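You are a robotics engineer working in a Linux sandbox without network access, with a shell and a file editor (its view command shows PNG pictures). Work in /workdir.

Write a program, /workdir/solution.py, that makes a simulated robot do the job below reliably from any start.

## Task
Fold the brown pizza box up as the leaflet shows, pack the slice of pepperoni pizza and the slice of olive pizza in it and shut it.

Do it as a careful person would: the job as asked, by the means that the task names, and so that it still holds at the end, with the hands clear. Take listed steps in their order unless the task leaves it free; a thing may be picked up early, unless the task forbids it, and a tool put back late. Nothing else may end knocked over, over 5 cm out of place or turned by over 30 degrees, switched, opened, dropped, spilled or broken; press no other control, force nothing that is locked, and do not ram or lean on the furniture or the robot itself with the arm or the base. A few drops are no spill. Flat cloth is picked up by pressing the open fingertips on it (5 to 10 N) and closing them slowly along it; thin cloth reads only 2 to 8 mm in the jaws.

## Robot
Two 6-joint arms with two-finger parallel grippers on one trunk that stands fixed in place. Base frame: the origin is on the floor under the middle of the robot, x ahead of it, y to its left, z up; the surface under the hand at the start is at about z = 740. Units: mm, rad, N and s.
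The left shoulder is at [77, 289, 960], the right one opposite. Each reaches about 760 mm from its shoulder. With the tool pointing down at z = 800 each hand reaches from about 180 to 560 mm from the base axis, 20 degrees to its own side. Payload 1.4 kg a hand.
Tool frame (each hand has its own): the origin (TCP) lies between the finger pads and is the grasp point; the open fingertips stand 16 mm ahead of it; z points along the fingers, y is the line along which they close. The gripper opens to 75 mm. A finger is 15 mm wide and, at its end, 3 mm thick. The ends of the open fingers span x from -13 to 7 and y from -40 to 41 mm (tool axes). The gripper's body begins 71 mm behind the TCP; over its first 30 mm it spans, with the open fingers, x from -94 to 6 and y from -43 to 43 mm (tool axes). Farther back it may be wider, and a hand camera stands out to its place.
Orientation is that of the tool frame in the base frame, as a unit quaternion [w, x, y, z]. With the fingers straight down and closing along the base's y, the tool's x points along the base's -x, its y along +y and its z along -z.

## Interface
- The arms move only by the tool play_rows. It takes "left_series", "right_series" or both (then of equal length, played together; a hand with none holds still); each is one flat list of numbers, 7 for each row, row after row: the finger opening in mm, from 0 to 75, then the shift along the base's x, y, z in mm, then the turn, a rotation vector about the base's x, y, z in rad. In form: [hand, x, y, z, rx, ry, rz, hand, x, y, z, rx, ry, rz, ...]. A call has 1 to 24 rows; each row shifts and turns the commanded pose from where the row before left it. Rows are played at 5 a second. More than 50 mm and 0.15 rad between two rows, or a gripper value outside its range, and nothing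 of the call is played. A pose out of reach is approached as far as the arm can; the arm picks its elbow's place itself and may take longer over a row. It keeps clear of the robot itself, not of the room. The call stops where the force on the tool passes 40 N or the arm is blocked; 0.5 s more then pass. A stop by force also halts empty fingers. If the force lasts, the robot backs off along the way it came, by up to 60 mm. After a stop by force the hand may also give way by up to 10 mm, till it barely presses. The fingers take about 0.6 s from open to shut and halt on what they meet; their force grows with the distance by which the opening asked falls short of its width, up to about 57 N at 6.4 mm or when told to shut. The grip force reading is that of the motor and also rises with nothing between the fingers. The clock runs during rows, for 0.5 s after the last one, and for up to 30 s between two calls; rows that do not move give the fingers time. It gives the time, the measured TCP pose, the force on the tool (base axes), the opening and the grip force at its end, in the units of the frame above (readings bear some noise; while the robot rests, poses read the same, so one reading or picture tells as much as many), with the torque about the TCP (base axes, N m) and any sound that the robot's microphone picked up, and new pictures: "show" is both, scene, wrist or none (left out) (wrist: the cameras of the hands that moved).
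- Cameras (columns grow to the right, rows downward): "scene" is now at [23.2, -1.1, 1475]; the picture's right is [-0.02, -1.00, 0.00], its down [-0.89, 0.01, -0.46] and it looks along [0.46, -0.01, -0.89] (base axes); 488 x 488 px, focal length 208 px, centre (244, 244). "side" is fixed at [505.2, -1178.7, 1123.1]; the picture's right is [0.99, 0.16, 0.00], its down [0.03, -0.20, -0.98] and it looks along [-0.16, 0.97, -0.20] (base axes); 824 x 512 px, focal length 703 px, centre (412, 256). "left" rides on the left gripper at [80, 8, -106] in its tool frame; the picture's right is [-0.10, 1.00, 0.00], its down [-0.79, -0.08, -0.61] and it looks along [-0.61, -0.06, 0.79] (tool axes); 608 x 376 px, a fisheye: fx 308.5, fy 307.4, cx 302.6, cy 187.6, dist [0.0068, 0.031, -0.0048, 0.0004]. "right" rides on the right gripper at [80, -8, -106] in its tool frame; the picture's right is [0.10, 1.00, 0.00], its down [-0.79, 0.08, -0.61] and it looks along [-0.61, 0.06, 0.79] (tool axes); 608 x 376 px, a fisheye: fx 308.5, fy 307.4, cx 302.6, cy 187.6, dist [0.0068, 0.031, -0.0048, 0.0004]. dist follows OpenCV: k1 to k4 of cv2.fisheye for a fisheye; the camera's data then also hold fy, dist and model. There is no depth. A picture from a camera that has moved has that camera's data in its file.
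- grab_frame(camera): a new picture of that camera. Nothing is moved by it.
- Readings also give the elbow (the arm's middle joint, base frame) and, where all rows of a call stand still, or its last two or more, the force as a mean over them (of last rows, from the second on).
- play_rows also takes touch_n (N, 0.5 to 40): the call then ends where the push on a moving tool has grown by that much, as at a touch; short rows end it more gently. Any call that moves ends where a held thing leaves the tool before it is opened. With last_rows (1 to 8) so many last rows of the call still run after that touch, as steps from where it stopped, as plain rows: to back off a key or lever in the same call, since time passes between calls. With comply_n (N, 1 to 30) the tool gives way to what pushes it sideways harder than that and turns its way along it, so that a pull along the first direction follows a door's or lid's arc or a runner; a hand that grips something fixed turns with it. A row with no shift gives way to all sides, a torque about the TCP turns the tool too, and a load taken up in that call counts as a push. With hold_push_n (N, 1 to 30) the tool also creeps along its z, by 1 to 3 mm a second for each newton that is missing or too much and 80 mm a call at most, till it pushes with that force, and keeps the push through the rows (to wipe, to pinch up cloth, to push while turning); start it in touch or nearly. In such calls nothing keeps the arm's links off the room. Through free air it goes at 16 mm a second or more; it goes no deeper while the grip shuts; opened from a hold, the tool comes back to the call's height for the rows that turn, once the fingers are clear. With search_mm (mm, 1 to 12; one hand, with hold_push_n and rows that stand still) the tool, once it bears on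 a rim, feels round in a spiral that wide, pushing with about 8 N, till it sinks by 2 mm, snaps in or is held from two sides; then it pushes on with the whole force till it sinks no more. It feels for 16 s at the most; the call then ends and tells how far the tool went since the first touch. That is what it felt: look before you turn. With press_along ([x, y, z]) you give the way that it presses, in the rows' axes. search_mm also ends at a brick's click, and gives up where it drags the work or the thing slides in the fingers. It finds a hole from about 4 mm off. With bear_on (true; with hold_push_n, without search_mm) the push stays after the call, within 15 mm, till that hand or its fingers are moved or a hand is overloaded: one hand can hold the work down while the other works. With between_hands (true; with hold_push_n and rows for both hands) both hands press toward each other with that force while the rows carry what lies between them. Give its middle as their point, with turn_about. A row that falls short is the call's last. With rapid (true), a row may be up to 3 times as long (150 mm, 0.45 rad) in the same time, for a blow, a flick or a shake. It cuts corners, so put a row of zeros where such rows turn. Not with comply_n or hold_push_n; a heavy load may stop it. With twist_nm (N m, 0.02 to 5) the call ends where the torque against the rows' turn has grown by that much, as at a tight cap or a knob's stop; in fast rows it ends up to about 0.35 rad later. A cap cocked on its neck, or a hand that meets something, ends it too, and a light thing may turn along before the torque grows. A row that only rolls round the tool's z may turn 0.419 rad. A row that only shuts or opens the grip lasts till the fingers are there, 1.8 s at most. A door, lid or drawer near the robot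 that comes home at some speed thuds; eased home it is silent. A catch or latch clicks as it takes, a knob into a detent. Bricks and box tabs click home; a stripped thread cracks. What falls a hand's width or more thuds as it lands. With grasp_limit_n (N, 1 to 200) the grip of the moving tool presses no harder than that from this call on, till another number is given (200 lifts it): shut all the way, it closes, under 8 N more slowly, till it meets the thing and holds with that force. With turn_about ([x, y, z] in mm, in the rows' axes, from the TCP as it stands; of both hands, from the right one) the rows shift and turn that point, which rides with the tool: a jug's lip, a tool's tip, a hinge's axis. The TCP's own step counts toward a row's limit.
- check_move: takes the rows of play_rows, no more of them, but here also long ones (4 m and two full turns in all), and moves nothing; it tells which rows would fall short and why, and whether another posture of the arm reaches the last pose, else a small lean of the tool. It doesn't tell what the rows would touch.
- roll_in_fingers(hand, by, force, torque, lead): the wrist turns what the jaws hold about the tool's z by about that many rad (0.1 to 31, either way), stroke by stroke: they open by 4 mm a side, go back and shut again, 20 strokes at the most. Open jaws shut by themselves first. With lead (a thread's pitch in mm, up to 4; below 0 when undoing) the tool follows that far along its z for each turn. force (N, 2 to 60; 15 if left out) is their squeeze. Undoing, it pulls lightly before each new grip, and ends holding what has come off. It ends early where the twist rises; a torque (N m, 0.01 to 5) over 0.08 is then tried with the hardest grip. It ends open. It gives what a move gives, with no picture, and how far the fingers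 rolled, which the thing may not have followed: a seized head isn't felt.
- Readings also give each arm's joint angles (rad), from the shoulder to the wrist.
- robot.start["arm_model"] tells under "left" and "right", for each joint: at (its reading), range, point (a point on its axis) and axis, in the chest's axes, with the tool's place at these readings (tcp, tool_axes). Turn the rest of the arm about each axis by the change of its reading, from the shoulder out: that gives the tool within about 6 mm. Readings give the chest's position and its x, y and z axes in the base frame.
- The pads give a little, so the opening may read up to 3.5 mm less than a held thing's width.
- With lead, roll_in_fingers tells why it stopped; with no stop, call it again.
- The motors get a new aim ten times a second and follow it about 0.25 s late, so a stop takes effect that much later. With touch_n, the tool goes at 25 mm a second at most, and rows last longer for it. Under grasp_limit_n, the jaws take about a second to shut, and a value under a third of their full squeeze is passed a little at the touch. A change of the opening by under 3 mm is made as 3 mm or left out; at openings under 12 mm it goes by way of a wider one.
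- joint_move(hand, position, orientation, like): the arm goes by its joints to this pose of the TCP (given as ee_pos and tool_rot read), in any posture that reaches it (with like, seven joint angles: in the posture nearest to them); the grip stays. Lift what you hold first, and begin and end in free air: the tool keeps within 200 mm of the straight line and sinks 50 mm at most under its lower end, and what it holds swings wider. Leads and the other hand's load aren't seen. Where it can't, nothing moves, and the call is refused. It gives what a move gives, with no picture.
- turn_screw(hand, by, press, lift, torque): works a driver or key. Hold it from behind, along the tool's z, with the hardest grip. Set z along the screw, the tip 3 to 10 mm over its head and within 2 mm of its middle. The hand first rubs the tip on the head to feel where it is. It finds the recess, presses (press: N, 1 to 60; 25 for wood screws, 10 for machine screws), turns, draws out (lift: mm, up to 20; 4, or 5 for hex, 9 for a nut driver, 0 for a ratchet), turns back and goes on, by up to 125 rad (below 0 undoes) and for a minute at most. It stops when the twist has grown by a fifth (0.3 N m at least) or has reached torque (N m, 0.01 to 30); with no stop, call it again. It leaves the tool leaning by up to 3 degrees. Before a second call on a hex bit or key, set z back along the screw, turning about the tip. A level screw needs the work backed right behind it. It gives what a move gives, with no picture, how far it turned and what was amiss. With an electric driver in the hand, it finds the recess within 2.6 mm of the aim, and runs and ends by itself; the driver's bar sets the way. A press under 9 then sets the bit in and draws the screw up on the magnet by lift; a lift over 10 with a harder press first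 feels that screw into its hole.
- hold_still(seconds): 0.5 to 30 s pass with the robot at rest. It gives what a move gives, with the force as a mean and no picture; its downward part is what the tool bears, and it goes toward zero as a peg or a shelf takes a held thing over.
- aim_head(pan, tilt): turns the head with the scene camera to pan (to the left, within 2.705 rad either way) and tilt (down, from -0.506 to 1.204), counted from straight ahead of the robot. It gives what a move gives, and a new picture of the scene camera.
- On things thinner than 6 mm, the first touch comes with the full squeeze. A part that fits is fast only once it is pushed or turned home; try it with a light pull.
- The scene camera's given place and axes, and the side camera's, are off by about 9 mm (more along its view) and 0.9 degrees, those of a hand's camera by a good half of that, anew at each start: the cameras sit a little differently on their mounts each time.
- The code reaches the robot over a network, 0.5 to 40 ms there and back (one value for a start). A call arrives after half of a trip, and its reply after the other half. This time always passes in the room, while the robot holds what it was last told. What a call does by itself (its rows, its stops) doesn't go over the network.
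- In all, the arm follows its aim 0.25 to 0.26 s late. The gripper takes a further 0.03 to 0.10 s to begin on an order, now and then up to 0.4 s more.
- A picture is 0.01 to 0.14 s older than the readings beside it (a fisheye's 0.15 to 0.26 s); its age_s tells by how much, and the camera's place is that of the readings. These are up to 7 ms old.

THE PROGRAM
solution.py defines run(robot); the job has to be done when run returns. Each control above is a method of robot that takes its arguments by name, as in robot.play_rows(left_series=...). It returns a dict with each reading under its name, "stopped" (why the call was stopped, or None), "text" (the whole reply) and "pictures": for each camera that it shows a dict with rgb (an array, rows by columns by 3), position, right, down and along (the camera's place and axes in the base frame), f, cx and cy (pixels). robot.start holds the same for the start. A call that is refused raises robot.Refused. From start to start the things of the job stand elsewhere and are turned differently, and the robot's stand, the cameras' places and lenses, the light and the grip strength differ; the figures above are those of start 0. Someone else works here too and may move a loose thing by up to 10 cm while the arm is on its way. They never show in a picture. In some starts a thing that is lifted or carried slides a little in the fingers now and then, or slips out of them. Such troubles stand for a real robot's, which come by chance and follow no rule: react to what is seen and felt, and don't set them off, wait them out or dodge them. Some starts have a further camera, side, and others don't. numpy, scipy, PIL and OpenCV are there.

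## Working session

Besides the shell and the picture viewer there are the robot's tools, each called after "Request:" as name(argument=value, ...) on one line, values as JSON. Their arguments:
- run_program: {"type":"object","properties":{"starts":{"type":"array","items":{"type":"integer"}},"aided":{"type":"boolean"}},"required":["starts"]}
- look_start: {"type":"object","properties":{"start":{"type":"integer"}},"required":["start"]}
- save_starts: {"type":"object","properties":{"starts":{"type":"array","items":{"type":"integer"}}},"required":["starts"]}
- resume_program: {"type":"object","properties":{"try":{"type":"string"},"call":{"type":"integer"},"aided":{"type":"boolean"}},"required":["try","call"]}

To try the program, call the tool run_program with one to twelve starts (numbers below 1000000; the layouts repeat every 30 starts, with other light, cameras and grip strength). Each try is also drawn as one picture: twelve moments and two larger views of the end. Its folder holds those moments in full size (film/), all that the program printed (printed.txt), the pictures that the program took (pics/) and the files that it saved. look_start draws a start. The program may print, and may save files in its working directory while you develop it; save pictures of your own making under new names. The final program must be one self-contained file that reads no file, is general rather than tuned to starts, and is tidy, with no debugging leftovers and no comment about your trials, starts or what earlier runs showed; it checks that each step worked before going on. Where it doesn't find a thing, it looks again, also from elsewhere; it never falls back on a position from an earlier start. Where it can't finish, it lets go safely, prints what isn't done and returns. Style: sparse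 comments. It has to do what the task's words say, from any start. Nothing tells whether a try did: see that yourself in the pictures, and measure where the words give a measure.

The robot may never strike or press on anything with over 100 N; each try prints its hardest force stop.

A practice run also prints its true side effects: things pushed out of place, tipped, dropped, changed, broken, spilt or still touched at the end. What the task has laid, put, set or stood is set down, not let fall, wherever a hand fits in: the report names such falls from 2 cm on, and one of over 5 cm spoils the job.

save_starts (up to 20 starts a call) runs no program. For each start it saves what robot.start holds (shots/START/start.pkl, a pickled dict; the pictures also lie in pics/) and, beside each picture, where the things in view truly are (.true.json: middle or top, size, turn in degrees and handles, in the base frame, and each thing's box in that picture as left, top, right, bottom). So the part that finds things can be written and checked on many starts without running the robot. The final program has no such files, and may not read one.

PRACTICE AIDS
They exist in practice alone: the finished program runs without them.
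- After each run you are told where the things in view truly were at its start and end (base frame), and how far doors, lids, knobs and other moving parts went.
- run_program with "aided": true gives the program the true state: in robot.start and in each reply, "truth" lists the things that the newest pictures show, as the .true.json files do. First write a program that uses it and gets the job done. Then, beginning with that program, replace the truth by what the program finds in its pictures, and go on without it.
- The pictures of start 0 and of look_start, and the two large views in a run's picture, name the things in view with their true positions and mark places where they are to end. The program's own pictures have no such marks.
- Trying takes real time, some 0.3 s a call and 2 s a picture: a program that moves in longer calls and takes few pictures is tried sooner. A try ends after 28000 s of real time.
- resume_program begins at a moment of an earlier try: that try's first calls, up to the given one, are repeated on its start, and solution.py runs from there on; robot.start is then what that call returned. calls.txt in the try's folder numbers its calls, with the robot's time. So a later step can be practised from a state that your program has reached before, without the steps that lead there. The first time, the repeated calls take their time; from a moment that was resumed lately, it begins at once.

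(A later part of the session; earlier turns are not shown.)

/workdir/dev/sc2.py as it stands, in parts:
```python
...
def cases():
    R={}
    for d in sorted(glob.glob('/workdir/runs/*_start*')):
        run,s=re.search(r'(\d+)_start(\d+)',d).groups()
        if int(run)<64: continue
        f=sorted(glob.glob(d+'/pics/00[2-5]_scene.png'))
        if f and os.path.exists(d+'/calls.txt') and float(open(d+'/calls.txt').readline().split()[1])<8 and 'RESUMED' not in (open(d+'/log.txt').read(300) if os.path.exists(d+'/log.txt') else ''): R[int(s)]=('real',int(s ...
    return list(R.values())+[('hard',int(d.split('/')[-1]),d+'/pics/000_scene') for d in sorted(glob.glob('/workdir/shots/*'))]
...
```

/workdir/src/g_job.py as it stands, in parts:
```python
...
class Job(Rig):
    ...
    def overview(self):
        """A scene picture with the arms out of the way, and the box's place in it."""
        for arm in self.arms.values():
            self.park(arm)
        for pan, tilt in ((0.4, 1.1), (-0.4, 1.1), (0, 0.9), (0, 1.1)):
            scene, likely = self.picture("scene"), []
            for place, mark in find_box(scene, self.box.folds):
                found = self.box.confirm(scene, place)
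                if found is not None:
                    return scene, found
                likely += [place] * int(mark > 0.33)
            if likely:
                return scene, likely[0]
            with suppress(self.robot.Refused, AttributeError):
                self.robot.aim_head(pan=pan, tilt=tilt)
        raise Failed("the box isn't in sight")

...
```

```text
start 315: the program ran to its end; ended at 1600 s after 756 calls; force stops 0; side effects: none; picture: runs/135_start315/film.png
truly, at the start (base frame, mm): brown pizza box middle [370.0, 255.0, 741.0], turned 7.0 degrees; slice of pepperoni pizza middle [356.0, -63.0, 761.0], turned -170.0 degrees; brown pizza box inside top [370.0, 257.0, 743.0], turned 7.0 degrees; slice of olive pizza middle [456.0, -25.0, 761.0], turned 12.0 degrees; brown pizza box left side middle [261.0, 241.0, 741.0], turned to 0.0 degrees (shut 90.0, open 0.0); brown pizza box left back ear middle [246.0, 356.0, 741.0], turned to 0.0 degrees (shut 90.0, open 0.0); brown pizza box back wall middle [356.0, 370.0, 741.0], turned to -0.0 degrees (shut 90.0, open 0.0); brown pizza box left front ear middle [275.0, 125.0, 741.0], turned to -0.0 degrees (shut 90.0, open 0.0); brown pizza box front wall middle [385.0, 140.0, 741.0], turned to -0.0 degrees (shut 90.0, open 0.0); brown pizza box wall top middle [388.0, 113.0, 741.0], turned to -0.0 degrees (shut 90.0, open 0.0); brown pizza box right side middle [480.0, 269.0, 741.0], turned to 0.0 degrees (shut 90.0, open 0.0); brown pizza box left lid wing middle [242.0, 470.0, 741.0], turned to 0.0 degrees (shut 90.0, open 0.0); brown pizza box right back ear middle [466.0, 383.0, 741.0], turned to 0.0 degrees (shut 90.0, open 0.0); brown pizza box lid middle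 [342.0, 480.0, 741.0], turned to 0.0 degrees (shut 90.0, open 0.0); brown pizza box inner wall middle [392.0, 86.0, 741.0], turned to 0.0 degrees (shut 90.0, open 0.0); brown pizza box right front ear middle [495.0, 152.0, 741.0], turned to -0.0 degrees (shut 90.0, open 0.0)
truly, at the end (base frame, mm): brown pizza box middle [318.0, 136.0, 741.0], turned 7.0 degrees; slice of pepperoni pizza middle [338.0, 105.0, 752.0], turned -82.0 degrees; brown pizza box inside top [318.0, 138.0, 743.0], turned 7.0 degrees; slice of olive pizza middle [314.0, 165.0, 752.0], turned 99.0 degrees; brown pizza box back wall middle [306.0, 228.0, 766.0], turned to 87.5 degrees (shut 90.0, open 0.0); brown pizza box left back ear middle [248.0, 216.0, 766.0], turned to 89.4 degrees (shut 90.0, open 0.0); brown pizza box right back ear middle [366.0, 232.0, 766.0], turned to 89.4 degrees (shut 90.0, open 0.0); brown pizza box lid middle [318.0, 143.0, 786.0], turned to 94.7 degrees (shut 90.0, open 0.0); brown pizza box left lid wing middle [238.0, 130.0, 767.0], turned to 93.2 degrees (shut 90.0, open 0.0); brown pizza box left side middle [233.0, 125.0, 766.0], turned to 89.6 degrees (shut 90.0, open 0.0); brown pizza box right lid wing middle [399.0, 152.0, 767.0], turned to 90.2 degrees (shut 90.0, open 0.0); brown pizza box right side middle [404.0, 148.0, 766.0], turned to 89.8 degrees (shut 90.0, open 0.0); pizza box leaflet middle [645.0, 423.0, 873.0], turned -83.0 degrees
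truly, parts that move: brown pizza box left side turns from 90 (shut) to 0 (open) degrees: 0 at the start, 0 to 136 on the way, 89.6 at the end; brown pizza box left back ear turns from 90 (shut) to 0 (open) degrees: 0 at the start, -2.4 to 172 on the way, 89.4 at the end; brown pizza box back wall turns from 90 (shut) to 0 (open) degrees: -0 at the start, -0.7 to 90.5 on the way, 87.5 at the end; brown pizza box left front ear turns from 90 (shut) to 0 (open) degrees: -0 at the start, -2.4 to 172 on the way, 89.6 at the end; brown pizza box front wall turns from 90 (shut) to 0 (open) degrees: -0 at the start, -0 to 91.1 on the way, 89.4 at the end; brown pizza box wall top turns from 90 (shut) to 0 (open) degrees: -0 at the start, -0.2 to 98 on the way, 90.2 at the end; brown pizza box right side turns from 90 (shut) to 0 (open) degrees: 0 at the start, 0 to 138.7 on the way, 89.8 at the end; brown pizza box left lid wing turns from 90 (shut) to 0 (open) degrees: 0 at the start, 0 to 172 on the way, 93.2 at the end
The box is folded, packed and shut.

start 316: the program ran to its end; ended at 1568 s after 701 calls; force stops 0; side effects: none; picture: runs/135_start316/film.png
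truly, at the start (base frame, mm): brown pizza box middle [448.0, 253.0, 741.0], turned 43.0 degrees; slice of pepperoni pizza middle [639.0, -81.0, 761.0], turned 34.0 degrees; brown pizza box inside top [447.0, 254.0, 743.0], turned 43.0 degrees; slice of olive pizza middle [563.0, -156.0, 761.0], turned -144.0 degrees; brown pizza box left side middle [367.0, 178.0, 741.0], turned to 0.0 degrees (shut 90.0, open 0.0); brown pizza box left back ear middle [289.0, 262.0, 741.0], turned to 0.0 degrees (shut 90.0, open 0.0); brown pizza box back wall middle [369.0, 338.0, 741.0], turned to -0.0 degrees (shut 90.0, open 0.0); brown pizza box left front ear middle [447.0, 92.0, 741.0], turned to -0.0 degrees (shut 90.0, open 0.0); brown pizza box left lid wing middle [218.0, 353.0, 741.0], turned to 0.0 degrees (shut 90.0, open 0.0); brown pizza box front wall middle [527.0, 168.0, 741.0], turned to -0.0 degrees (shut 90.0, open 0.0); brown pizza box lid middle [294.0, 419.0, 741.0], turned to -0.0 degrees (shut 90.0, open 0.0); brown pizza box wall top middle [545.0, 148.0, 741.0], turned to -0.0 degrees (shut 90.0, open 0.0); brown pizza box right side middle [529.0, 329.0, 741.0], turned to -0.0 degrees (shut 90.0, open 0.0); brown pizza box right back ear middle [450.0, 413.0, 741.0], turned to 0.0 degrees (shut 90.0, open 0.0); brown pizza box inner wall middle [564.0, 129.0, 741.0], turned to 0.0 degrees (shut 90.0, open 0.0); brown pizza box right front ear middle [609.0, 243.0, 741.0], turned to -0.0 degrees (shut 90.0, open 0.0)
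truly, at the end (base frame, mm): brown pizza box middle [397.0, 134.0, 741.0], turned 7.0 degrees; slice of pepperoni pizza middle [417.0, 181.0, 752.0], turned 126.0 degrees; brown pizza box inside top [397.0, 136.0, 743.0], turned 7.0 degrees; slice of olive pizza middle [365.0, 121.0, 752.0], turned -144.0 degrees; brown pizza box left back ear middle [327.0, 215.0, 766.0], turned to 89.5 degrees (shut 90.0, open 0.0); brown pizza box back wall middle [386.0, 226.0, 766.0], turned to 87.5 degrees (shut 90.0, open 0.0); brown pizza box right back ear middle [446.0, 229.0, 766.0], turned to 89.4 degrees (shut 90.0, open 0.0); brown pizza box left lid wing middle [316.0, 129.0, 767.0], turned to 92.4 degrees (shut 90.0, open 0.0); brown pizza box lid middle [396.0, 141.0, 786.0], turned to 94.7 degrees (shut 90.0, open 0.0); brown pizza box left side middle [311.0, 124.0, 766.0], turned to 89.6 degrees (shut 90.0, open 0.0)
truly, parts that move: brown pizza box left side turns from 90 (shut) to 0 (open) degrees: 0 at the start, 0 to 135.7 on the way, 89.6 at the end; brown pizza box left back ear turns from 90 (shut) to 0 (open) degrees: 0 at the start, -2.4 to 172 on the way, 89.5 at the end; brown pizza box back wall turns from 90 (shut) to 0 (open) degrees: -0 at the start, -0.9 to 90.5 on the way, 87.5 at the end; brown pizza box left front ear turns from 90 (shut) to 0 (open) degrees: -0 at the start, -2.4 to 172 on the way, 89.6 at the end; brown pizza box left lid wing turns from 90 (shut) to 0 (open) degrees: 0 at the start, 0 to 172 on the way, 92.4 at the end; brown pizza box front wall turns from 90 (shut) to 0 (open) degrees: -0 at the start, -0 to 90.9 on the way, 89.4 at the end; brown pizza box lid turns from 90 (shut) to 0 (open) degrees: -0 at the start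, -8.2 to 94.7 on the way, 94.7 at the end; brown pizza box wall top turns from 90 (shut) to 0 (open) degrees: -0 at the start, -0.3 to 98.1 on the way, 89.7 at the end
The box is folded, packed and shut.

start 317: the program ran to its end; ended at 1714 s after 788 calls; force stops 0; side effects: pizza olive broken; picture: runs/135_start317/film.png
truly, at the start (base frame, mm): brown pizza box middle [309.0, 186.0, 741.0], turned -5.0 degrees; slice of pepperoni pizza middle [401.0, -115.0, 761.0], turned 65.0 degrees; brown pizza box inside top [309.0, 188.0, 743.0], turned -5.0 degrees; slice of olive pizza middle [374.0, -219.0, 761.0], turned -113.0 degrees; brown pizza box right side middle [419.0, 176.0, 741.0], turned to 0.0 degrees (shut 90.0, open 0.0); brown pizza box back wall middle [319.0, 301.0, 741.0], turned to -0.0 degrees (shut 90.0, open 0.0); brown pizza box right back ear middle [429.0, 291.0, 741.0], turned to 0.0 degrees (shut 90.0, open 0.0); brown pizza box left side middle [199.0, 196.0, 741.0], turned to 0.0 degrees (shut 90.0, open 0.0); brown pizza box front wall middle [299.0, 71.0, 741.0], turned to -0.0 degrees (shut 90.0, open 0.0); brown pizza box left back ear middle [209.0, 310.0, 741.0], turned to 0.0 degrees (shut 90.0, open 0.0); brown pizza box right front ear middle [409.0, 60.0, 741.0], turned to -0.0 degrees (shut 90.0, open 0.0); brown pizza box wall top middle [297.0, 43.0, 741.0], turned to -0.0 degrees (shut 90.0, open 0.0); brown pizza box inner wall middle [294.0, 17.0, 741.0], turned to 0.0 degrees (shut 90.0, open 0.0); brown pizza box left front ear middle [189.0, 79.0, 741.0], turned to -0.0 degrees (shut 90.0, open 0.0); brown pizza box lid middle [329.0, 411.0, 741.0], turned to 0.0 degrees (shut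 90.0, open 0.0); brown pizza box right lid wing middle [429.0, 406.0, 741.0], turned to 0.0 degrees (shut 90.0, open 0.0)
truly, at the end (base frame, mm): brown pizza box middle [324.0, 91.0, 741.0], turned 12.0 degrees; slice of pepperoni pizza middle [330.0, 59.0, 752.0], turned 71.0 degrees; brown pizza box inside top [323.0, 93.0, 743.0], turned 12.0 degrees; slice of olive pizza middle [321.0, 135.0, 752.0], turned -109.0 degrees; brown pizza box back wall middle [305.0, 182.0, 766.0], turned to 87.6 degrees (shut 90.0, open 0.0); brown pizza box left back ear middle [247.0, 166.0, 766.0], turned to 89.6 degrees (shut 90.0, open 0.0); brown pizza box right back ear middle [364.0, 190.0, 766.0], turned to 89.4 degrees (shut 90.0, open 0.0); wooden serving board middle [388.0, -167.0, 746.0], turned 165.0 degrees; brown pizza box lid middle [322.0, 98.0, 786.0], turned to 94.6 degrees (shut 90.0, open 0.0)
truly, parts that move: brown pizza box right side turns from 90 (shut) to 0 (open) degrees: 0 at the start, 0 to 137.1 on the way, 89.6 at the end; brown pizza box back wall turns from 90 (shut) to 0 (open) degrees: -0 at the start, -0.3 to 90.5 on the way, 87.6 at the end; brown pizza box right back ear turns from 90 (shut) to 0 (open) degrees: 0 at the start, -4.3 to 172 on the way, 89.4 at the end; brown pizza box left side turns from 90 (shut) to 0 (open) degrees: 0 at the start, 0 to 132.8 on the way, 89.6 at the end; brown pizza box front wall turns from 90 (shut) to 0 (open) degrees: -0 at the start, -0.2 to 91.3 on the way, 89.4 at the end; brown pizza box left back ear turns from 90 (shut) to 0 (open) degrees: 0 at the start, 0 to 172 on the way, 89.6 at the end; brown pizza box right front ear turns from 90 (shut) to 0 (open) degrees: -0 at the start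, -4.4 to 172 on the way, 89.6 at the end; brown pizza box wall top turns from 90 (shut) to 0 (open) degrees: -0 at the start, -0.3 to 97.9 on the way, 89.5 at the end
Trouble: the slice hangs loose
The box is folded, packed and shut.

start 318: the program ran to its end; ended at 1783 s after 869 calls; force stops 0; side effects: none; picture: runs/135_start318/film.png
truly, at the start (base frame, mm): brown pizza box middle [485.0, 266.0, 741.0], turned 3.0 degrees; slice of pepperoni pizza middle [534.0, -118.0, 761.0], turned 172.0 degrees; brown pizza box inside top [485.0, 268.0, 743.0], turned 3.0 degrees; slice of olive pizza middle [641.0, -112.0, 761.0], turned -6.0 degrees; brown pizza box left lid wing middle [374.0, 491.0, 741.0], turned to 0.0 degrees (shut 90.0, open 0.0); brown pizza box lid flap middle [470.0, 598.0, 741.0], turned to 0.0 degrees (shut 90.0, open 0.0); brown pizza box left back ear middle [370.0, 377.0, 741.0], turned to 0.0 degrees (shut 90.0, open 0.0); brown pizza box lid middle [475.0, 493.0, 741.0], turned to 0.0 degrees (shut 90.0, open 0.0); brown pizza box back wall middle [480.0, 382.0, 741.0], turned to -0.0 degrees (shut 90.0, open 0.0); brown pizza box right lid wing middle [575.0, 500.0, 741.0], turned to 0.0 degrees (shut 90.0, open 0.0); brown pizza box left side middle [375.0, 262.0, 741.0], turned to 0.0 degrees (shut 90.0, open 0.0); brown pizza box right back ear middle [590.0, 387.0, 741.0], turned to 0.0 degrees (shut 90.0, open 0.0)
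truly, at the end (base frame, mm): brown pizza box middle [400.0, 64.0, 741.0], turned 4.0 degrees; slice of pepperoni pizza middle [366.0, 49.0, 752.0], turned -145.0 degrees; brown pizza box inside top [400.0, 65.0, 743.0], turned 4.0 degrees; slice of olive pizza middle [440.0, 71.0, 752.0], turned 35.0 degrees; brown pizza box left back ear middle [334.0, 148.0, 766.0], turned to 89.4 degrees (shut 90.0, open 0.0); brown pizza box back wall middle [393.0, 156.0, 766.0], turned to 87.5 degrees (shut 90.0, open 0.0); brown pizza box right back ear middle [453.0, 156.0, 765.0], turned to 89.4 degrees (shut 90.0, open 0.0)
truly, parts that move: brown pizza box left lid wing turns from 90 (shut) to 0 (open) degrees: 0 at the start, 0 to 172 on the way, 91.6 at the end; brown pizza box lid flap turns from 90 (shut) to 0 (open) degrees: 0 at the start, 0 to 103.7 on the way, 85 at the end; brown pizza box left back ear turns from 90 (shut) to 0 (open) degrees: 0 at the start, 0 to 172 on the way, 89.4 at the end; brown pizza box lid turns from 90 (shut) to 0 (open) degrees: 0 at the start, -4.2 to 94.7 on the way, 94.7 at the end; brown pizza box back wall turns from 90 (shut) to 0 (open) degrees: -0 at the start, -0.5 to 90.5 on the way, 87.5 at the end; brown pizza box right lid wing turns from 90 (shut) to 0 (open) degrees: 0 at the start, 0 to 172 on the way, 89.9 at the end; brown pizza box left side turns from 90 (shut) to 0 (open) degrees: 0 at the start, 0 to 130.2 on the way, 89.6 at the end; brown pizza box right back ear turns from 90 (shut) to 0 (open) degrees: 0 at the start, -4.9 to 171.1 on the way, 89.4 at the end
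Trouble: the slice hangs loose
Trouble: the slice hangs loose
The box is folded, packed and shut.

start 319: the program ran to its end; ended at 1904 s after 882 calls; force stops 2, the hardest at 40 N; side effects: none; picture: runs/135_start319/film.png
truly, at the start (base frame, mm): brown pizza box middle [492.0, 319.0, 741.0], turned -15.0 degrees; slice of pepperoni pizza middle [543.0, -136.0, 761.0], turned -62.0 degrees; brown pizza box inside top [493.0, 321.0, 743.0], turned -15.0 degrees; slice of olive pizza middle [477.0, -52.0, 761.0], turned 120.0 degrees; brown pizza box left front ear middle [355.0, 235.0, 741.0], turned to -0.0 degrees (shut 90.0, open 0.0); brown pizza box left side middle [385.0, 348.0, 741.0], turned to 0.0 degrees (shut 90.0, open 0.0); brown pizza box front wall middle [462.0, 207.0, 741.0], turned to -0.0 degrees (shut 90.0, open 0.0); brown pizza box wall top middle [455.0, 181.0, 741.0], turned to -0.0 degrees (shut 90.0, open 0.0); brown pizza box inner wall middle [447.0, 155.0, 741.0], turned to 0.0 degrees (shut 90.0, open 0.0); brown pizza box left back ear middle [416.0, 459.0, 741.0], turned to 0.0 degrees (shut 90.0, open 0.0); brown pizza box right front ear middle [568.0, 177.0, 741.0], turned to -0.0 degrees (shut 90.0, open 0.0); brown pizza box back wall middle [523.0, 431.0, 741.0], turned to -0.0 degrees (shut 90.0, open 0.0); brown pizza box right side middle [599.0, 290.0, 741.0], turned to 0.0 degrees (shut 90.0, open 0.0); wooden serving board middle [510.0, -94.0, 746.0], turned 38.0 degrees; brown pizza box left lid wing middle [455.0, 567.0, 741.0], turned to 0.0 degrees (shut 90.0, open 0.0)
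truly, at the end (base frame, mm): brown pizza box middle [390.0, 141.0, 741.0], turned -2.0 degrees; slice of pepperoni pizza middle [368.0, 148.0, 752.0], turned -1.0 degrees; brown pizza box inside top [390.0, 143.0, 743.0], turned -2.0 degrees; slice of olive pizza middle [424.0, 127.0, 752.0], turned 177.0 degrees; brown pizza box left back ear middle [334.0, 231.0, 766.0], turned to 89.4 degrees (shut 90.0, open 0.0); brown pizza box back wall middle [394.0, 234.0, 766.0], turned to 87.5 degrees (shut 90.0, open 0.0); brown pizza box right back ear middle [453.0, 227.0, 766.0], turned to 89.4 degrees (shut 90.0, open 0.0); brown pizza box left lid wing middle [309.0, 148.0, 767.0], turned to 91.8 degrees (shut 90.0, open 0.0); brown pizza box left side middle [304.0, 144.0, 766.0], turned to 89.6 degrees (shut 90.0, open 0.0); brown pizza box lid middle [391.0, 148.0, 786.0], turned to 94.7 degrees (shut 90.0, open 0.0)
truly, parts that move: brown pizza box left front ear turns from 90 (shut) to 0 (open) degrees: -0 at the start, -1.3 to 170 on the way, 89.6 at the end; brown pizza box left side turns from 90 (shut) to 0 (open) degrees: 0 at the start, 0 to 134.9 on the way, 89.6 at the end; brown pizza box front wall turns from 90 (shut) to 0 (open) degrees: -0 at the start, -1.1 to 91.2 on the way, 89.4 at the end; brown pizza box wall top turns from 90 (shut) to 0 (open) degrees: -0 at the start, -0.3 to 92.1 on the way, 89.5 at the end; brown pizza box inner wall turns from 90 (shut) to 0 (open) degrees: 0 at the start, 0 to 112.9 on the way, 89.7 at the end; brown pizza box left back ear turns from 90 (shut) to 0 (open) degrees: 0 at the start, -1.3 to 172 on the way, 89.4 at the end; brown pizza box right front ear turns from 90 (shut) to 0 (open) degrees: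 -0 at the start, -9.5 to 171.2 on the way, 89.6 at the end; brown pizza box back wall turns from 90 (shut) to 0 (open) degrees: -0 at the start, -0.6 to 90.5 on the way, 87.5 at the end
Trouble: stopped in row 11 (left hand): the force on the tool passed its limit at 40 N (the readings are from after the stop); the commanded pose is now the measured one
Trouble: stopped in row 19 (left hand): the force on the tool passed its limit at 40 N (the readings are from after the stop); the commanded pose is now the measured one
Trouble: there is no clear way for the right arm
Trouble: there is no clear way for the right arm
Trouble: there is no clear way for the right arm
The box is folded, packed and shut.

start 320: the program ran to its end; ended at 1487 s after 682 calls; force stops 0; side effects: none; picture: runs/135_start320/film.png
truly, at the start (base frame, mm): brown pizza box middle [428.0, 278.0, 741.0], turned 24.0 degrees; slice of pepperoni pizza middle [538.0, -174.0, 761.0], turned -99.0 degrees; brown pizza box inside top [427.0, 280.0, 743.0], turned 24.0 degrees; slice of olive pizza middle [535.0, -67.0, 761.0], turned 83.0 degrees; brown pizza box left side middle [326.0, 233.0, 741.0], turned to 0.0 degrees (shut 90.0, open 0.0); brown pizza box left back ear middle [280.0, 339.0, 741.0], turned to 0.0 degrees (shut 90.0, open 0.0); brown pizza box left front ear middle [374.0, 126.0, 741.0], turned to -0.0 degrees (shut 90.0, open 0.0); brown pizza box back wall middle [381.0, 384.0, 741.0], turned to -0.0 degrees (shut 90.0, open 0.0); brown pizza box front wall middle [474.0, 172.0, 741.0], turned to -0.0 degrees (shut 90.0, open 0.0); brown pizza box wall top middle [485.0, 147.0, 741.0], turned to -0.0 degrees (shut 90.0, open 0.0); brown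 pizza box inner wall middle [496.0, 122.0, 741.0], turned to 0.0 degrees (shut 90.0, open 0.0); brown pizza box left lid wing middle [243.0, 447.0, 741.0], turned to 0.0 degrees (shut 90.0, open 0.0); brown pizza box right side middle [529.0, 323.0, 741.0], turned to 0.0 degrees (shut 90.0, open 0.0); brown pizza box lid middle [336.0, 485.0, 741.0], turned to 0.0 degrees (shut 90.0, open 0.0); brown pizza box right back ear middle [482.0, 428.0, 741.0], turned to 0.0 degrees (shut 90.0, open 0.0); brown pizza box right front ear middle [576.0, 215.0, 741.0], turned to -0.0 degrees (shut 90.0, open 0.0)
truly, at the end (base frame, mm): brown pizza box middle [308.0, 142.0, 741.0], turned 5.0 degrees; slice of pepperoni pizza middle [286.0, 144.0, 752.0], turned 6.0 degrees; brown pizza box inside top [308.0, 143.0, 743.0], turned 5.0 degrees; slice of olive pizza middle [341.0, 136.0, 752.0], turned -176.0 degrees; brown pizza box back wall middle [300.0, 234.0, 766.0], turned to 87.6 degrees (shut 90.0, open 0.0); brown pizza box left back ear middle [241.0, 225.0, 766.0], turned to 89.4 degrees (shut 90.0, open 0.0); brown pizza box right back ear middle [360.0, 234.0, 765.0], turned to 89.9 degrees (shut 90.0, open 0.0); brown pizza box lid middle [307.0, 149.0, 786.0], turned to 94.6 degrees (shut 90.0, open 0.0); brown pizza box left lid wing middle [227.0, 140.0, 767.0], turned to 93.8 degrees (shut 90.0, open 0.0); brown pizza box left side middle [222.0, 135.0, 766.0], turned to 89.6 degrees (shut 90.0, open 0.0); brown pizza box right lid wing middle [389.0, 153.0, 767.0], turned to 90.6 degrees (shut 90.0, open 0.0); brown pizza box right side middle [394.0, 149.0, 766.0], turned to 90.0 degrees (shut 90.0, open 0.0)
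truly, parts that move: brown pizza box left side turns from 90 (shut) to 0 (open) degrees: 0 at the start, 0 to 138 on the way, 89.6 at the end; brown pizza box left back ear turns from 90 (shut) to 0 (open) degrees: 0 at the start, -6.5 to 172 on the way, 89.4 at the end; brown pizza box left front ear turns from 90 (shut) to 0 (open) degrees: -0 at the start, -6.5 to 172 on the way, 89.6 at the end; brown pizza box back wall turns from 90 (shut) to 0 (open) degrees: -0 at the start, -1.6 to 90.5 on the way, 87.6 at the end; brown pizza box front wall turns from 90 (shut) to 0 (open) degrees: -0 at the start, -0 to 90.8 on the way, 89.4 at the end; brown pizza box wall top turns from 90 (shut) to 0 (open) degrees: -0 at the start, -0.2 to 98.3 on the way, 89.5 at the end; brown pizza box inner wall turns from 90 (shut) to 0 (open) degrees: 0 at the start, 0 to 109.3 on the way, 89.7 at the end; brown pizza box left lid wing turns from 90 (shut) to 0 (open) degrees: 0 at the start, 0 to 172 on the way, 93.8 at the end
The box is folded, packed and shut.

start 321: the program ran to its end; ended at 1706 s after 789 calls; force stops 0; side effects: none; picture: runs/135_start321/film.png
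truly, at the start (base frame, mm): brown pizza box middle [496.0, 246.0, 741.0], turned -15.0 degrees; slice of pepperoni pizza middle [424.0, -86.0, 761.0], turned 162.0 degrees; brown pizza box inside top [497.0, 248.0, 743.0], turned -15.0 degrees; slice of olive pizza middle [530.0, -100.0, 761.0], turned -16.0 degrees; brown pizza box left side middle [389.0, 275.0, 741.0], turned to 0.0 degrees (shut 90.0, open 0.0); brown pizza box left front ear middle [359.0, 161.0, 741.0], turned to -0.0 degrees (shut 90.0, open 0.0); brown pizza box left back ear middle [419.0, 386.0, 741.0], turned to 0.0 degrees (shut 90.0, open 0.0); brown pizza box front wall middle [467.0, 134.0, 741.0], turned to -0.0 degrees (shut 90.0, open 0.0); brown pizza box wall top middle [459.0, 108.0, 741.0], turned to -0.0 degrees (shut 90.0, open 0.0); brown pizza box inner wall middle [453.0, 82.0, 741.0], turned to 0.0 degrees (shut 90.0, open 0.0); brown pizza box back wall middle [526.0, 358.0, 741.0], turned to -0.0 degrees (shut 90.0, open 0.0); brown pizza box left lid wing middle [458.0, 494.0, 741.0], turned to 0.0 degrees (shut 90.0, open 0.0); brown pizza box right side middle [603.0, 218.0, 741.0], turned to 0.0 degrees (shut 90.0, open 0.0); brown pizza box right front ear middle [573.0, 104.0, 741.0], turned to -0.0 degrees (shut 90.0, open 0.0); brown pizza box lid middle [554.0, 465.0, 741.0], turned to 0.0 degrees (shut 90.0, open 0.0); wooden serving board middle [477.0, -93.0, 746.0], turned -98.0 degrees
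truly, at the end (base frame, mm): brown pizza box middle [349.0, 102.0, 741.0], turned 0.0 degrees; slice of pepperoni pizza middle [350.0, 66.0, 752.0], turned 61.0 degrees; brown pizza box inside top [349.0, 104.0, 743.0], turned 0.0 degrees; slice of olive pizza middle [392.0, 117.0, 752.0], turned 31.0 degrees; brown pizza box left back ear middle [289.0, 191.0, 766.0], turned to 89.5 degrees (shut 90.0, open 0.0); brown pizza box back wall middle [349.0, 195.0, 766.0], turned to 87.5 degrees (shut 90.0, open 0.0); brown pizza box right back ear middle [409.0, 191.0, 766.0], turned to 89.5 degrees (shut 90.0, open 0.0); brown pizza box left lid wing middle [268.0, 107.0, 767.0], turned to 91.7 degrees (shut 90.0, open 0.0); brown pizza box lid middle [349.0, 109.0, 786.0], turned to 94.7 degrees (shut 90.0, open 0.0); brown pizza box left side middle [262.0, 102.0, 766.0], turned to 89.6 degrees (shut 90.0, open 0.0)
truly, parts that move: brown pizza box left side turns from 90 (shut) to 0 (open) degrees: 0 at the start, 0 to 135.3 on the way, 89.6 at the end; brown pizza box left front ear turns from 90 (shut) to 0 (open) degrees: -0 at the start, -1.8 to 172 on the way, 89.6 at the end; brown pizza box left back ear turns from 90 (shut) to 0 (open) degrees: 0 at the start, -1.7 to 172 on the way, 89.5 at the end; brown pizza box front wall turns from 90 (shut) to 0 (open) degrees: -0 at the start, -0.5 to 91 on the way, 89.4 at the end; brown pizza box wall top turns from 90 (shut) to 0 (open) degrees: -0 at the start, -0.3 to 96.7 on the way, 89.8 at the end; brown pizza box inner wall turns from 90 (shut) to 0 (open) degrees: 0 at the start, 0 to 108.7 on the way, 89.3 at the end; brown pizza box back wall turns from 90 (shut) to 0 (open) degrees: -0 at the start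, -1 to 90.5 on the way, 87.5 at the end; brown pizza box left lid wing turns from 90 (shut) to 0 (open) degrees: 0 at the start, 0 to 172 on the way, 91.7 at the end
Trouble: the slice hangs loose
Trouble: the fingers missed the slice
The box is folded, packed and shut.

start 322: the program ran to its end; ended at 1466 s after 690 calls; force stops 0; side effects: none; picture: runs/135_start322/film.png
truly, at the start (base frame, mm): brown pizza box middle [331.0, 124.0, 741.0], turned 3.0 degrees; slice of pepperoni pizza middle [505.0, -343.0, 761.0], turned -105.0 degrees; brown pizza box inside top [330.0, 125.0, 743.0], turned 3.0 degrees; slice of olive pizza middle [513.0, -236.0, 761.0], turned 77.0 degrees; brown pizza box front wall middle [336.0, 8.0, 741.0], turned to -0.0 degrees (shut 90.0, open 0.0); brown pizza box left side middle [220.0, 119.0, 741.0], turned to 0.0 degrees (shut 90.0, open 0.0); brown pizza box wall top middle [337.0, -19.0, 741.0], turned to -0.0 degrees (shut 90.0, open 0.0); brown pizza box right side middle [441.0, 129.0, 741.0], turned to 0.0 degrees (shut 90.0, open 0.0); brown pizza box left front ear middle [225.0, 1.0, 741.0], turned to -0.0 degrees (shut 90.0, open 0.0); brown pizza box inner wall middle [338.0, -46.0, 741.0], turned to 0.0 degrees (shut 90.0, open 0.0); brown pizza box back wall middle [325.0, 239.0, 741.0], turned to -0.0 degrees (shut 90.0, open 0.0); brown pizza box right front ear middle [446.0, 11.0, 741.0], turned to -0.0 degrees (shut 90.0, open 0.0); brown pizza box left back ear middle [215.0, 234.0, 741.0], turned to 0.0 degrees (shut 90.0, open 0.0); brown pizza box right back ear middle [436.0, 244.0, 741.0], turned to 0.0 degrees (shut 90.0, open 0.0); brown pizza box lid middle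 [320.0, 350.0, 741.0], turned to 0.0 degrees (shut 90.0, open 0.0); brown pizza box left lid wing middle [219.0, 348.0, 741.0], turned to 0.0 degrees (shut 90.0, open 0.0)
truly, at the end (base frame, mm): brown pizza box middle [411.0, 65.0, 741.0], turned 6.0 degrees; slice of pepperoni pizza middle [412.0, 99.0, 752.0], turned -112.0 degrees; brown pizza box inside top [411.0, 67.0, 743.0], turned 6.0 degrees; slice of olive pizza middle [413.0, 24.0, 752.0], turned 66.0 degrees; wooden serving board middle [509.0, -290.0, 746.0], turned -5.0 degrees; brown pizza box left back ear middle [342.0, 147.0, 766.0], turned to 89.5 degrees (shut 90.0, open 0.0); brown pizza box back wall middle [401.0, 157.0, 766.0], turned to 87.5 degrees (shut 90.0, open 0.0)
truly, parts that move: brown pizza box front wall turns from 90 (shut) to 0 (open) degrees: -0 at the start, -0 to 91.3 on the way, 89.4 at the end; brown pizza box left side turns from 90 (shut) to 0 (open) degrees: 0 at the start, 0 to 136.8 on the way, 89.6 at the end; brown pizza box wall top turns from 90 (shut) to 0 (open) degrees: -0 at the start, -0.3 to 91.9 on the way, 89.5 at the end; brown pizza box right side turns from 90 (shut) to 0 (open) degrees: 0 at the start, 0 to 137.7 on the way, 90.4 at the end; brown pizza box left front ear turns from 90 (shut) to 0 (open) degrees: -0 at the start, -4.2 to 172 on the way, 89.6 at the end; brown pizza box inner wall turns from 90 (shut) to 0 (open) degrees: 0 at the start, 0 to 106.8 on the way, 89.7 at the end; brown pizza box back wall turns from 90 (shut) to 0 (open) degrees: -0 at the start, -0.7 to 90.5 on the way, 87.5 at the end; brown pizza box right front ear turns from 90 (shut) to 0 (open) degrees: -0 at the start, -6.1 to 170.9 on the way, 89.6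 at the end
Trouble: the slice hangs loose
The box is folded, packed and shut.

start 323: the program ran to its end; ended at 1703 s after 763 calls; force stops 1, the hardest at 40 N; side effects: none; picture: runs/135_start323/film.png
truly, at the start (base frame, mm): brown pizza box middle [307.0, 163.0, 741.0], turned -5.0 degrees; slice of pepperoni pizza middle [392.0, -207.0, 761.0], turned -150.0 degrees; brown pizza box inside top [307.0, 165.0, 743.0], turned -5.0 degrees; slice of olive pizza middle [474.0, -137.0, 761.0], turned 32.0 degrees; brown pizza box back wall middle [316.0, 279.0, 741.0], turned to -0.0 degrees (shut 90.0, open 0.0); brown pizza box right side middle [417.0, 154.0, 741.0], turned to 0.0 degrees (shut 90.0, open 0.0); brown pizza box right back ear middle [426.0, 269.0, 741.0], turned to 0.0 degrees (shut 90.0, open 0.0); brown pizza box left side middle [196.0, 172.0, 741.0], turned to 0.0 degrees (shut 90.0, open 0.0); brown pizza box left back ear middle [206.0, 287.0, 741.0], turned to 0.0 degrees (shut 90.0, open 0.0); brown pizza box front wall middle [297.0, 48.0, 741.0], turned to -0.0 degrees (shut 90.0, open 0.0); brown pizza box lid middle [325.0, 389.0, 741.0], turned to 0.0 degrees (shut 90.0, open 0.0); brown pizza box right front ear middle [407.0, 37.0, 741.0], turned to -0.0 degrees (shut 90.0, open 0.0); brown pizza box wall top middle [295.0, 21.0, 741.0], turned to -0.0 degrees (shut 90.0, open 0.0); brown pizza box right lid wing middle [426.0, 384.0, 741.0], turned to 0.0 degrees (shut 90.0, open 0.0); brown pizza box left front ear middle [187.0, 55.0, 741.0], turned to -0.0 degrees (shut 90.0, open 0.0); brown pizza box inner wall middle [293.0, -6.0, 741.0], turned to 0.0 degrees (shut 90.0, open 0.0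)
truly, at the end (base frame, mm): brown pizza box middle [358.0, 110.0, 741.0], turned 8.0 degrees; slice of pepperoni pizza middle [399.0, 130.0, 752.0], turned 34.0 degrees; brown pizza box inside top [358.0, 112.0, 743.0], turned 8.0 degrees; slice of olive pizza middle [324.0, 100.0, 752.0], turned -142.0 degrees; brown pizza box left back ear middle [287.0, 190.0, 766.0], turned to 89.5 degrees (shut 90.0, open 0.0); brown pizza box back wall middle [346.0, 202.0, 766.0], turned to 87.5 degrees (shut 90.0, open 0.0); brown pizza box right back ear middle [406.0, 206.0, 766.0], turned to 89.5 degrees (shut 90.0, open 0.0); brown pizza box lid middle [357.0, 117.0, 787.0], turned to 94.2 degrees (shut 90.0, open 0.0); brown pizza box left lid wing middle [276.0, 104.0, 768.0], turned to 89.8 degrees (shut 90.0, open 0.0); wooden serving board middle [433.0, -172.0, 746.0], turned -50.0 degrees; brown pizza box left side middle [272.0, 99.0, 766.0], turned to 89.5 degrees (shut 90.0, open 0.0)
truly, parts that move: brown pizza box back wall turns from 90 (shut) to 0 (open) degrees: -0 at the start, -0.7 to 90.5 on the way, 87.5 at the end; brown pizza box right side turns from 90 (shut) to 0 (open) degrees: 0 at the start, 0 to 139 on the way, 89.5 at the end; brown pizza box right back ear turns from 90 (shut) to 0 (open) degrees: 0 at the start, -7.9 to 170.1 on the way, 89.5 at the end; brown pizza box left side turns from 90 (shut) to 0 (open) degrees: 0 at the start, 0 to 134.2 on the way, 89.5 at the end; brown pizza box left back ear turns from 90 (shut) to 0 (open) degrees: 0 at the start, -0.1 to 172 on the way, 89.5 at the end; brown pizza box front wall turns from 90 (shut) to 0 (open) degrees: -0 at the start, -0 to 90.8 on the way, 89.4 at the end; brown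 pizza box lid turns from 90 (shut) to 0 (open) degrees: 0 at the start, -6.1 to 94.2 on the way, 94.2 at the end; brown pizza box right front ear turns from 90 (shut) to 0 (open) degrees: -0 at the start, -7.9 to 169.8 on the way, 89.6 at the end
Trouble: stopped in row 18 (left hand): the force on the tool passed its limit at 40 N (the readings are from after the stop); the commanded pose is now the measured one
The box is folded, packed and shut.
```

```bash
cd /workdir; R=runs/135_start317; ls $R/pics | grep png | awk -F_ '$1>690' | tr '\n' ' '; echo; awk '{d=$2-p;p=$2; if($1>560 && $1<760) printf "%s:%.1f%s ",$1,d,($4=="grab_frame"?"P":"")}' $R/calls.txt; sed -n 240,330p src/d_rig.py; sed -n 95,178p src/d_rig.py; grep -n "def let_go" -A50 src/g_job.py
```

```text
695_left.png 699_right.png 700_scene.png 703_right.png 706_right.png 709_right.png 715_right.png 718_right.png 720_right.png 729_right.png 733_left.png 735_left.png 739_right.png 740_scene.png 744_left.png 753_left.png 757_right.png 761_right.png 764_right.png 770_right.png 773_right.png 775_right.png 785_right.png 789_left.png 792_left.png 793_scene.png 797_right.png 810_right.png 835_right.png 837_right.png 
561:0.7 562:1.6 563:5.5 564:1.4 565:0.0P 566:0.3P 567:2.6 568:5.5 569:3.0 570:0.9 571:0.0P 572:6.0 573:1.0 574:1.3 575:3.8 576:3.1 577:0.9 578:0.1P 579:0.9 580:0.9 581:1.0 582:1.7 583:0.9 584:1.0 585:0.9 586:3.0 587:1.0 588:4.5 589:4.6 590:4.7 591:1.9 592:0.9 593:0.1P 594:2.8 595:0.9 596:0.1P 597:1.0P 598:4.6 599:3.4 600:0.9 601:0.1P 602:0.8 603:1.0 604:0.9 605:1.0 606:1.3 607:0.9 608:1.0 609:0.9 610:2.3 611:1.9 612:0.9 613:2.4 614:3.1 615:0.0P 616:3.9 617:4.0 618:0.9 619:0.0P 620:2.5 621:0.9 622:0.9 623:1.0 624:0.0P 625:1.1 626:0.9 627:0.0P 628:1.7 629:5.7 630:4.4 631:4.2 632:1.5 633:1.0 634:0.0P 635:4.0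 636:0.9 637:0.9 638:1.0 639:0.9 640:1.8 641:1.3 642:1.9 643:4.0 644:3.5 645:1.0 646:0.0P 647:3.7 648:3.1 649:1.0 650:0.0P 651:1.2P 652:3.9 653:0.9 654:0.0P 655:2.5 656:0.9 657:0.1P 658:1.2 659:1.0 660:0.0P 661:1.6 662:5.0 663:4.3 664:1.5 665:1.0 666:0.0P 667:1.9 668:3.0 669:0.0P 670:1.2 671:0.0P 672:1.7 673:0.9 674:1.2 675:0.9 676:1.1 677:1.6 678:1.3 679:2.4 680:0.0P 681:4.9 682:3.6 683:0.9 684:0.0P 685:1.9 686:0.1P 687:3.7 688:3.1 689:1.0 690:0.0P 691:0.6P 692:4.1 693:3.5 694:1.0 695:0.0P 696:1.1 697:1.3 698:1.0 699:0.9 700:4.0 701:1.0 702:2.1 703:3.2 704:0.0P 705:3.9 706:3.5 707:0.9 708:0.1P 709:2.4 710:0.9 711:1.0 712:0.0P 713:1.0 714:1.0 715:0.0P 716:1.6 717:5.7 718:4.3 719:1.6 720:0.9 721:0.0P 722:2.0 723:3.3 724:0.0P 725:1.2 726:0.0P 727:1.7 728:1.0 729:0.9 730:0.9 731:1.2 732:0.9 733:1.5 734:1.4 735:2.3 736:0.1P 737:5.0 738:3.5 739:1.0 740:0.0P 741:1.9 742:0.0P 743:0.2P 744:3.9 745:4.1 746:0.9 747:0.1P 748:3.9 749:1.3 750:0.9 751:1.0 752:0.9 753:2.6 754:1.9 755:5.3 756:4.6 757:2.1 758:2.3 759:0.9             short = "".join(f"{key} {reply[key]}" for key in reply if "out of reach" in key)
            why = reply["stopped"] or short
            if why:
                row = self.row_to_resume(why)
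                for arm in self.arms.values():
                    rest = moving.get(arm, [])[row - 1:] or [(arm.q_told, arm.opening)]
                    self.take_up(arm, arm.q)
                    if arm.adrift and short and row:
                        self.take_up(arm, rest[0][0])
                    arm.resume(rest)
                if not row:
                    for arm in self.arms.values():
                        arm.forget_plan()
                    raise Failed(why)
        for arm in self.arms.values():
            if arm.adrift and not (arm.push.any() or arm.aside.any()):
                self.take_up(arm, arm.q_told)

    def row_to_resume(self, why):
        """The row from which a call can go on, or 0; a hand too near the robot steps aside."""
        loose = re.search(r"row (\d+).*held thing left", why)
        if loose and not (self.left.load or self.right.load):
            return int(loose[1])
        near = re.search(
            r"(left|right) hand out of reach.*?row (\d+): the arm would meet the (\w+)", why)
        if near and norm(self.arms[near[1]].aside) < 15:
            arm = self.arms[near[1]]
            arm.aside = arm.aside + 6 * (arm.sign * Y if near[3] == "other" else X)
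            return int(near[2])
        return 0

    def take_up(self, arm, q):
        """After a stop, tell the arm a pose outright, so that its aim is known again."""
        arm.q_told, arm.adrift = np.clip(q, arm.chain.low + 0.03, arm.chain.high - 0.03), True
        p, r = arm.told = arm.chain.pose(arm.q_told)
        with suppress(self.robot.Refused):
            self.read(self.robot.joint_move(
                hand=arm.side, position=(p - TIP * r[:, 2]).tolist(),
                like=np.insert(arm.q, 2, 0).tolist(),
                orientation=np.roll(Rotation.from_matrix(r).as_quat(), 1).tolist()))
            arm.adrift = False

    def read(self, reply):
        for arm in self.arms.values():
            arm.read(reply)
        self.clicks += str(reply.get("heard")).count("click")
        return reply

    def settle(self, arm, within=1.5):
        self.play()
        for _ in range(3):
            if norm(arm.lag()) < within:
                break
            arm.trim()
            arm.wait(1)
            self.play()

    def insist(self, *arms):
        """Push a little harder where the card holds the fingers back."""
        self.play()
        for _ in range(2):
            if max(norm(arm.lag()) for arm in arms) < 3:
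                break
            for arm in arms:
                force = np.clip(arm.push[:3] + arm.lag() * vec(0.17, 0.17, 0.35), -7, 7)
                arm.line(push=np.r_[force, arm.push[3:]])
                arm.wait(1)
            self.play()

    def clench(self, arm, force=200):
        """Shut the fingers till they meet something or each other."""
        for _ in range(8):
            before = arm.width
            arm.grip(0, 4)
            self.play(grasp_limit_n=force)
            if arm.width < 3.5 or abs(arm.width - before) < 1:
                break

    def nip(self, arm, force=2.4):
        """Shut the fingers on something soft, in one unbroken call."""
        arm.grip(0, 16)
        self.play(grasp_limit_n=force)

    def move(self, arm, pose, place=None, **pace):
860:    def let_go(self):
861-        """Put back what is held, and lift the fingers off the work."""
862-        for arm in self.arms.values():
863-            if arm.rows:
864-                arm.forget_plan()
865-        for arm in sorted(self.arms.values(), key=lambda arm: -arm.width):
866-            if arm.load:
867-                self.nip(arm)
868-            if arm.load and arm.width > 15:
869-                way, lie = arm.load
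870-                if apart(self.held(arm, way).place, lie.place) > 30:
871-                    self.ferry(arm, way, lie.place)
872-                    self.settle(arm, 3)
873-                self.lay(arm, way, lie)
874-            arm.load = None
875-            if self.room(arm, arm.q_plan) < -5:
876-                arm.retreat()
877-            self.play(grasp_limit_n=20)
878-
879-    def achieve(self, tries, step, *details):
880-        self.planner.caution, lost = 0, False
881-        for _ in range(tries):
882-            try:
883-                if lost:
884-                    self.let_go()
885-                    if step != self.survey:
886-                        self.find_again()
887-                lost = False
888-                if step(*details):
889-                    return True
890-            except TROUBLES as trouble:
891-                self.report(trouble)
892-                lost = True
893-        return False
894-
895-    @contextmanager
896-    def trying(self):
897-        """After a move that fails, go on with the fingers clear of the work."""
898-        try:
899-            yield
900-        except TROUBLES as trouble:
901-            self.report(trouble)
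902-            self.let_go()
903-
904-    def report(self, trouble):
905-        print("Trouble:", trouble)
906-        cramped = isinstance(trouble, OutOfReach)
907-        self.planner.caution = 0 if cramped else min(self.planner.caution + 5, 12)
908-
909-    def finish(self):
910-        for _ in range(3):
```

```bash
cd /workdir && cat > dev/cp.py <<'E'
"""cp.py RUN from to [cols]: montage of the hand pictures between two calls, labelled by call"""
import sys,glob,cv2,numpy as np
R='/workdir/runs/'+sys.argv[1];a,b=map(int,sys.argv[2:4]);cols=int(sys.argv[4]) if len(sys.argv)>4 else 4
calls=[int(l.split()[0]) for l in open(R+'/calls.txt') if 'grab_frame' in l or 'aim_head' in l]
pics=sorted([p for p in glob.glob(R+'/pics/*.png') if '/000_' not in p],key=lambda p:int(p.split('/')[-1].split('_')[0]))
assert len(calls)==len(pics),(len(calls),len(pics))
ims=[]
for c,p in zip(calls,pics):
    if a<=c<=b and 'scene' not in p:
        im=cv2.imread(p)[40:340,130:480].copy();cv2.putText(im,f'{c} {p.split("/")[-1][:-4]}',(4,16),0,.55,(0,255,255),2);ims.append(im)
while len(ims)%cols: ims.append(0*ims[0])
cv2.imwrite('/tmp/m.png',np.vstack([np.hstack(ims[i:i+cols]) for i in range(0,len(ims),cols)]))
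E
python3 dev/cp.py 135_start317 615 742 5
```

```text
(no output)
```

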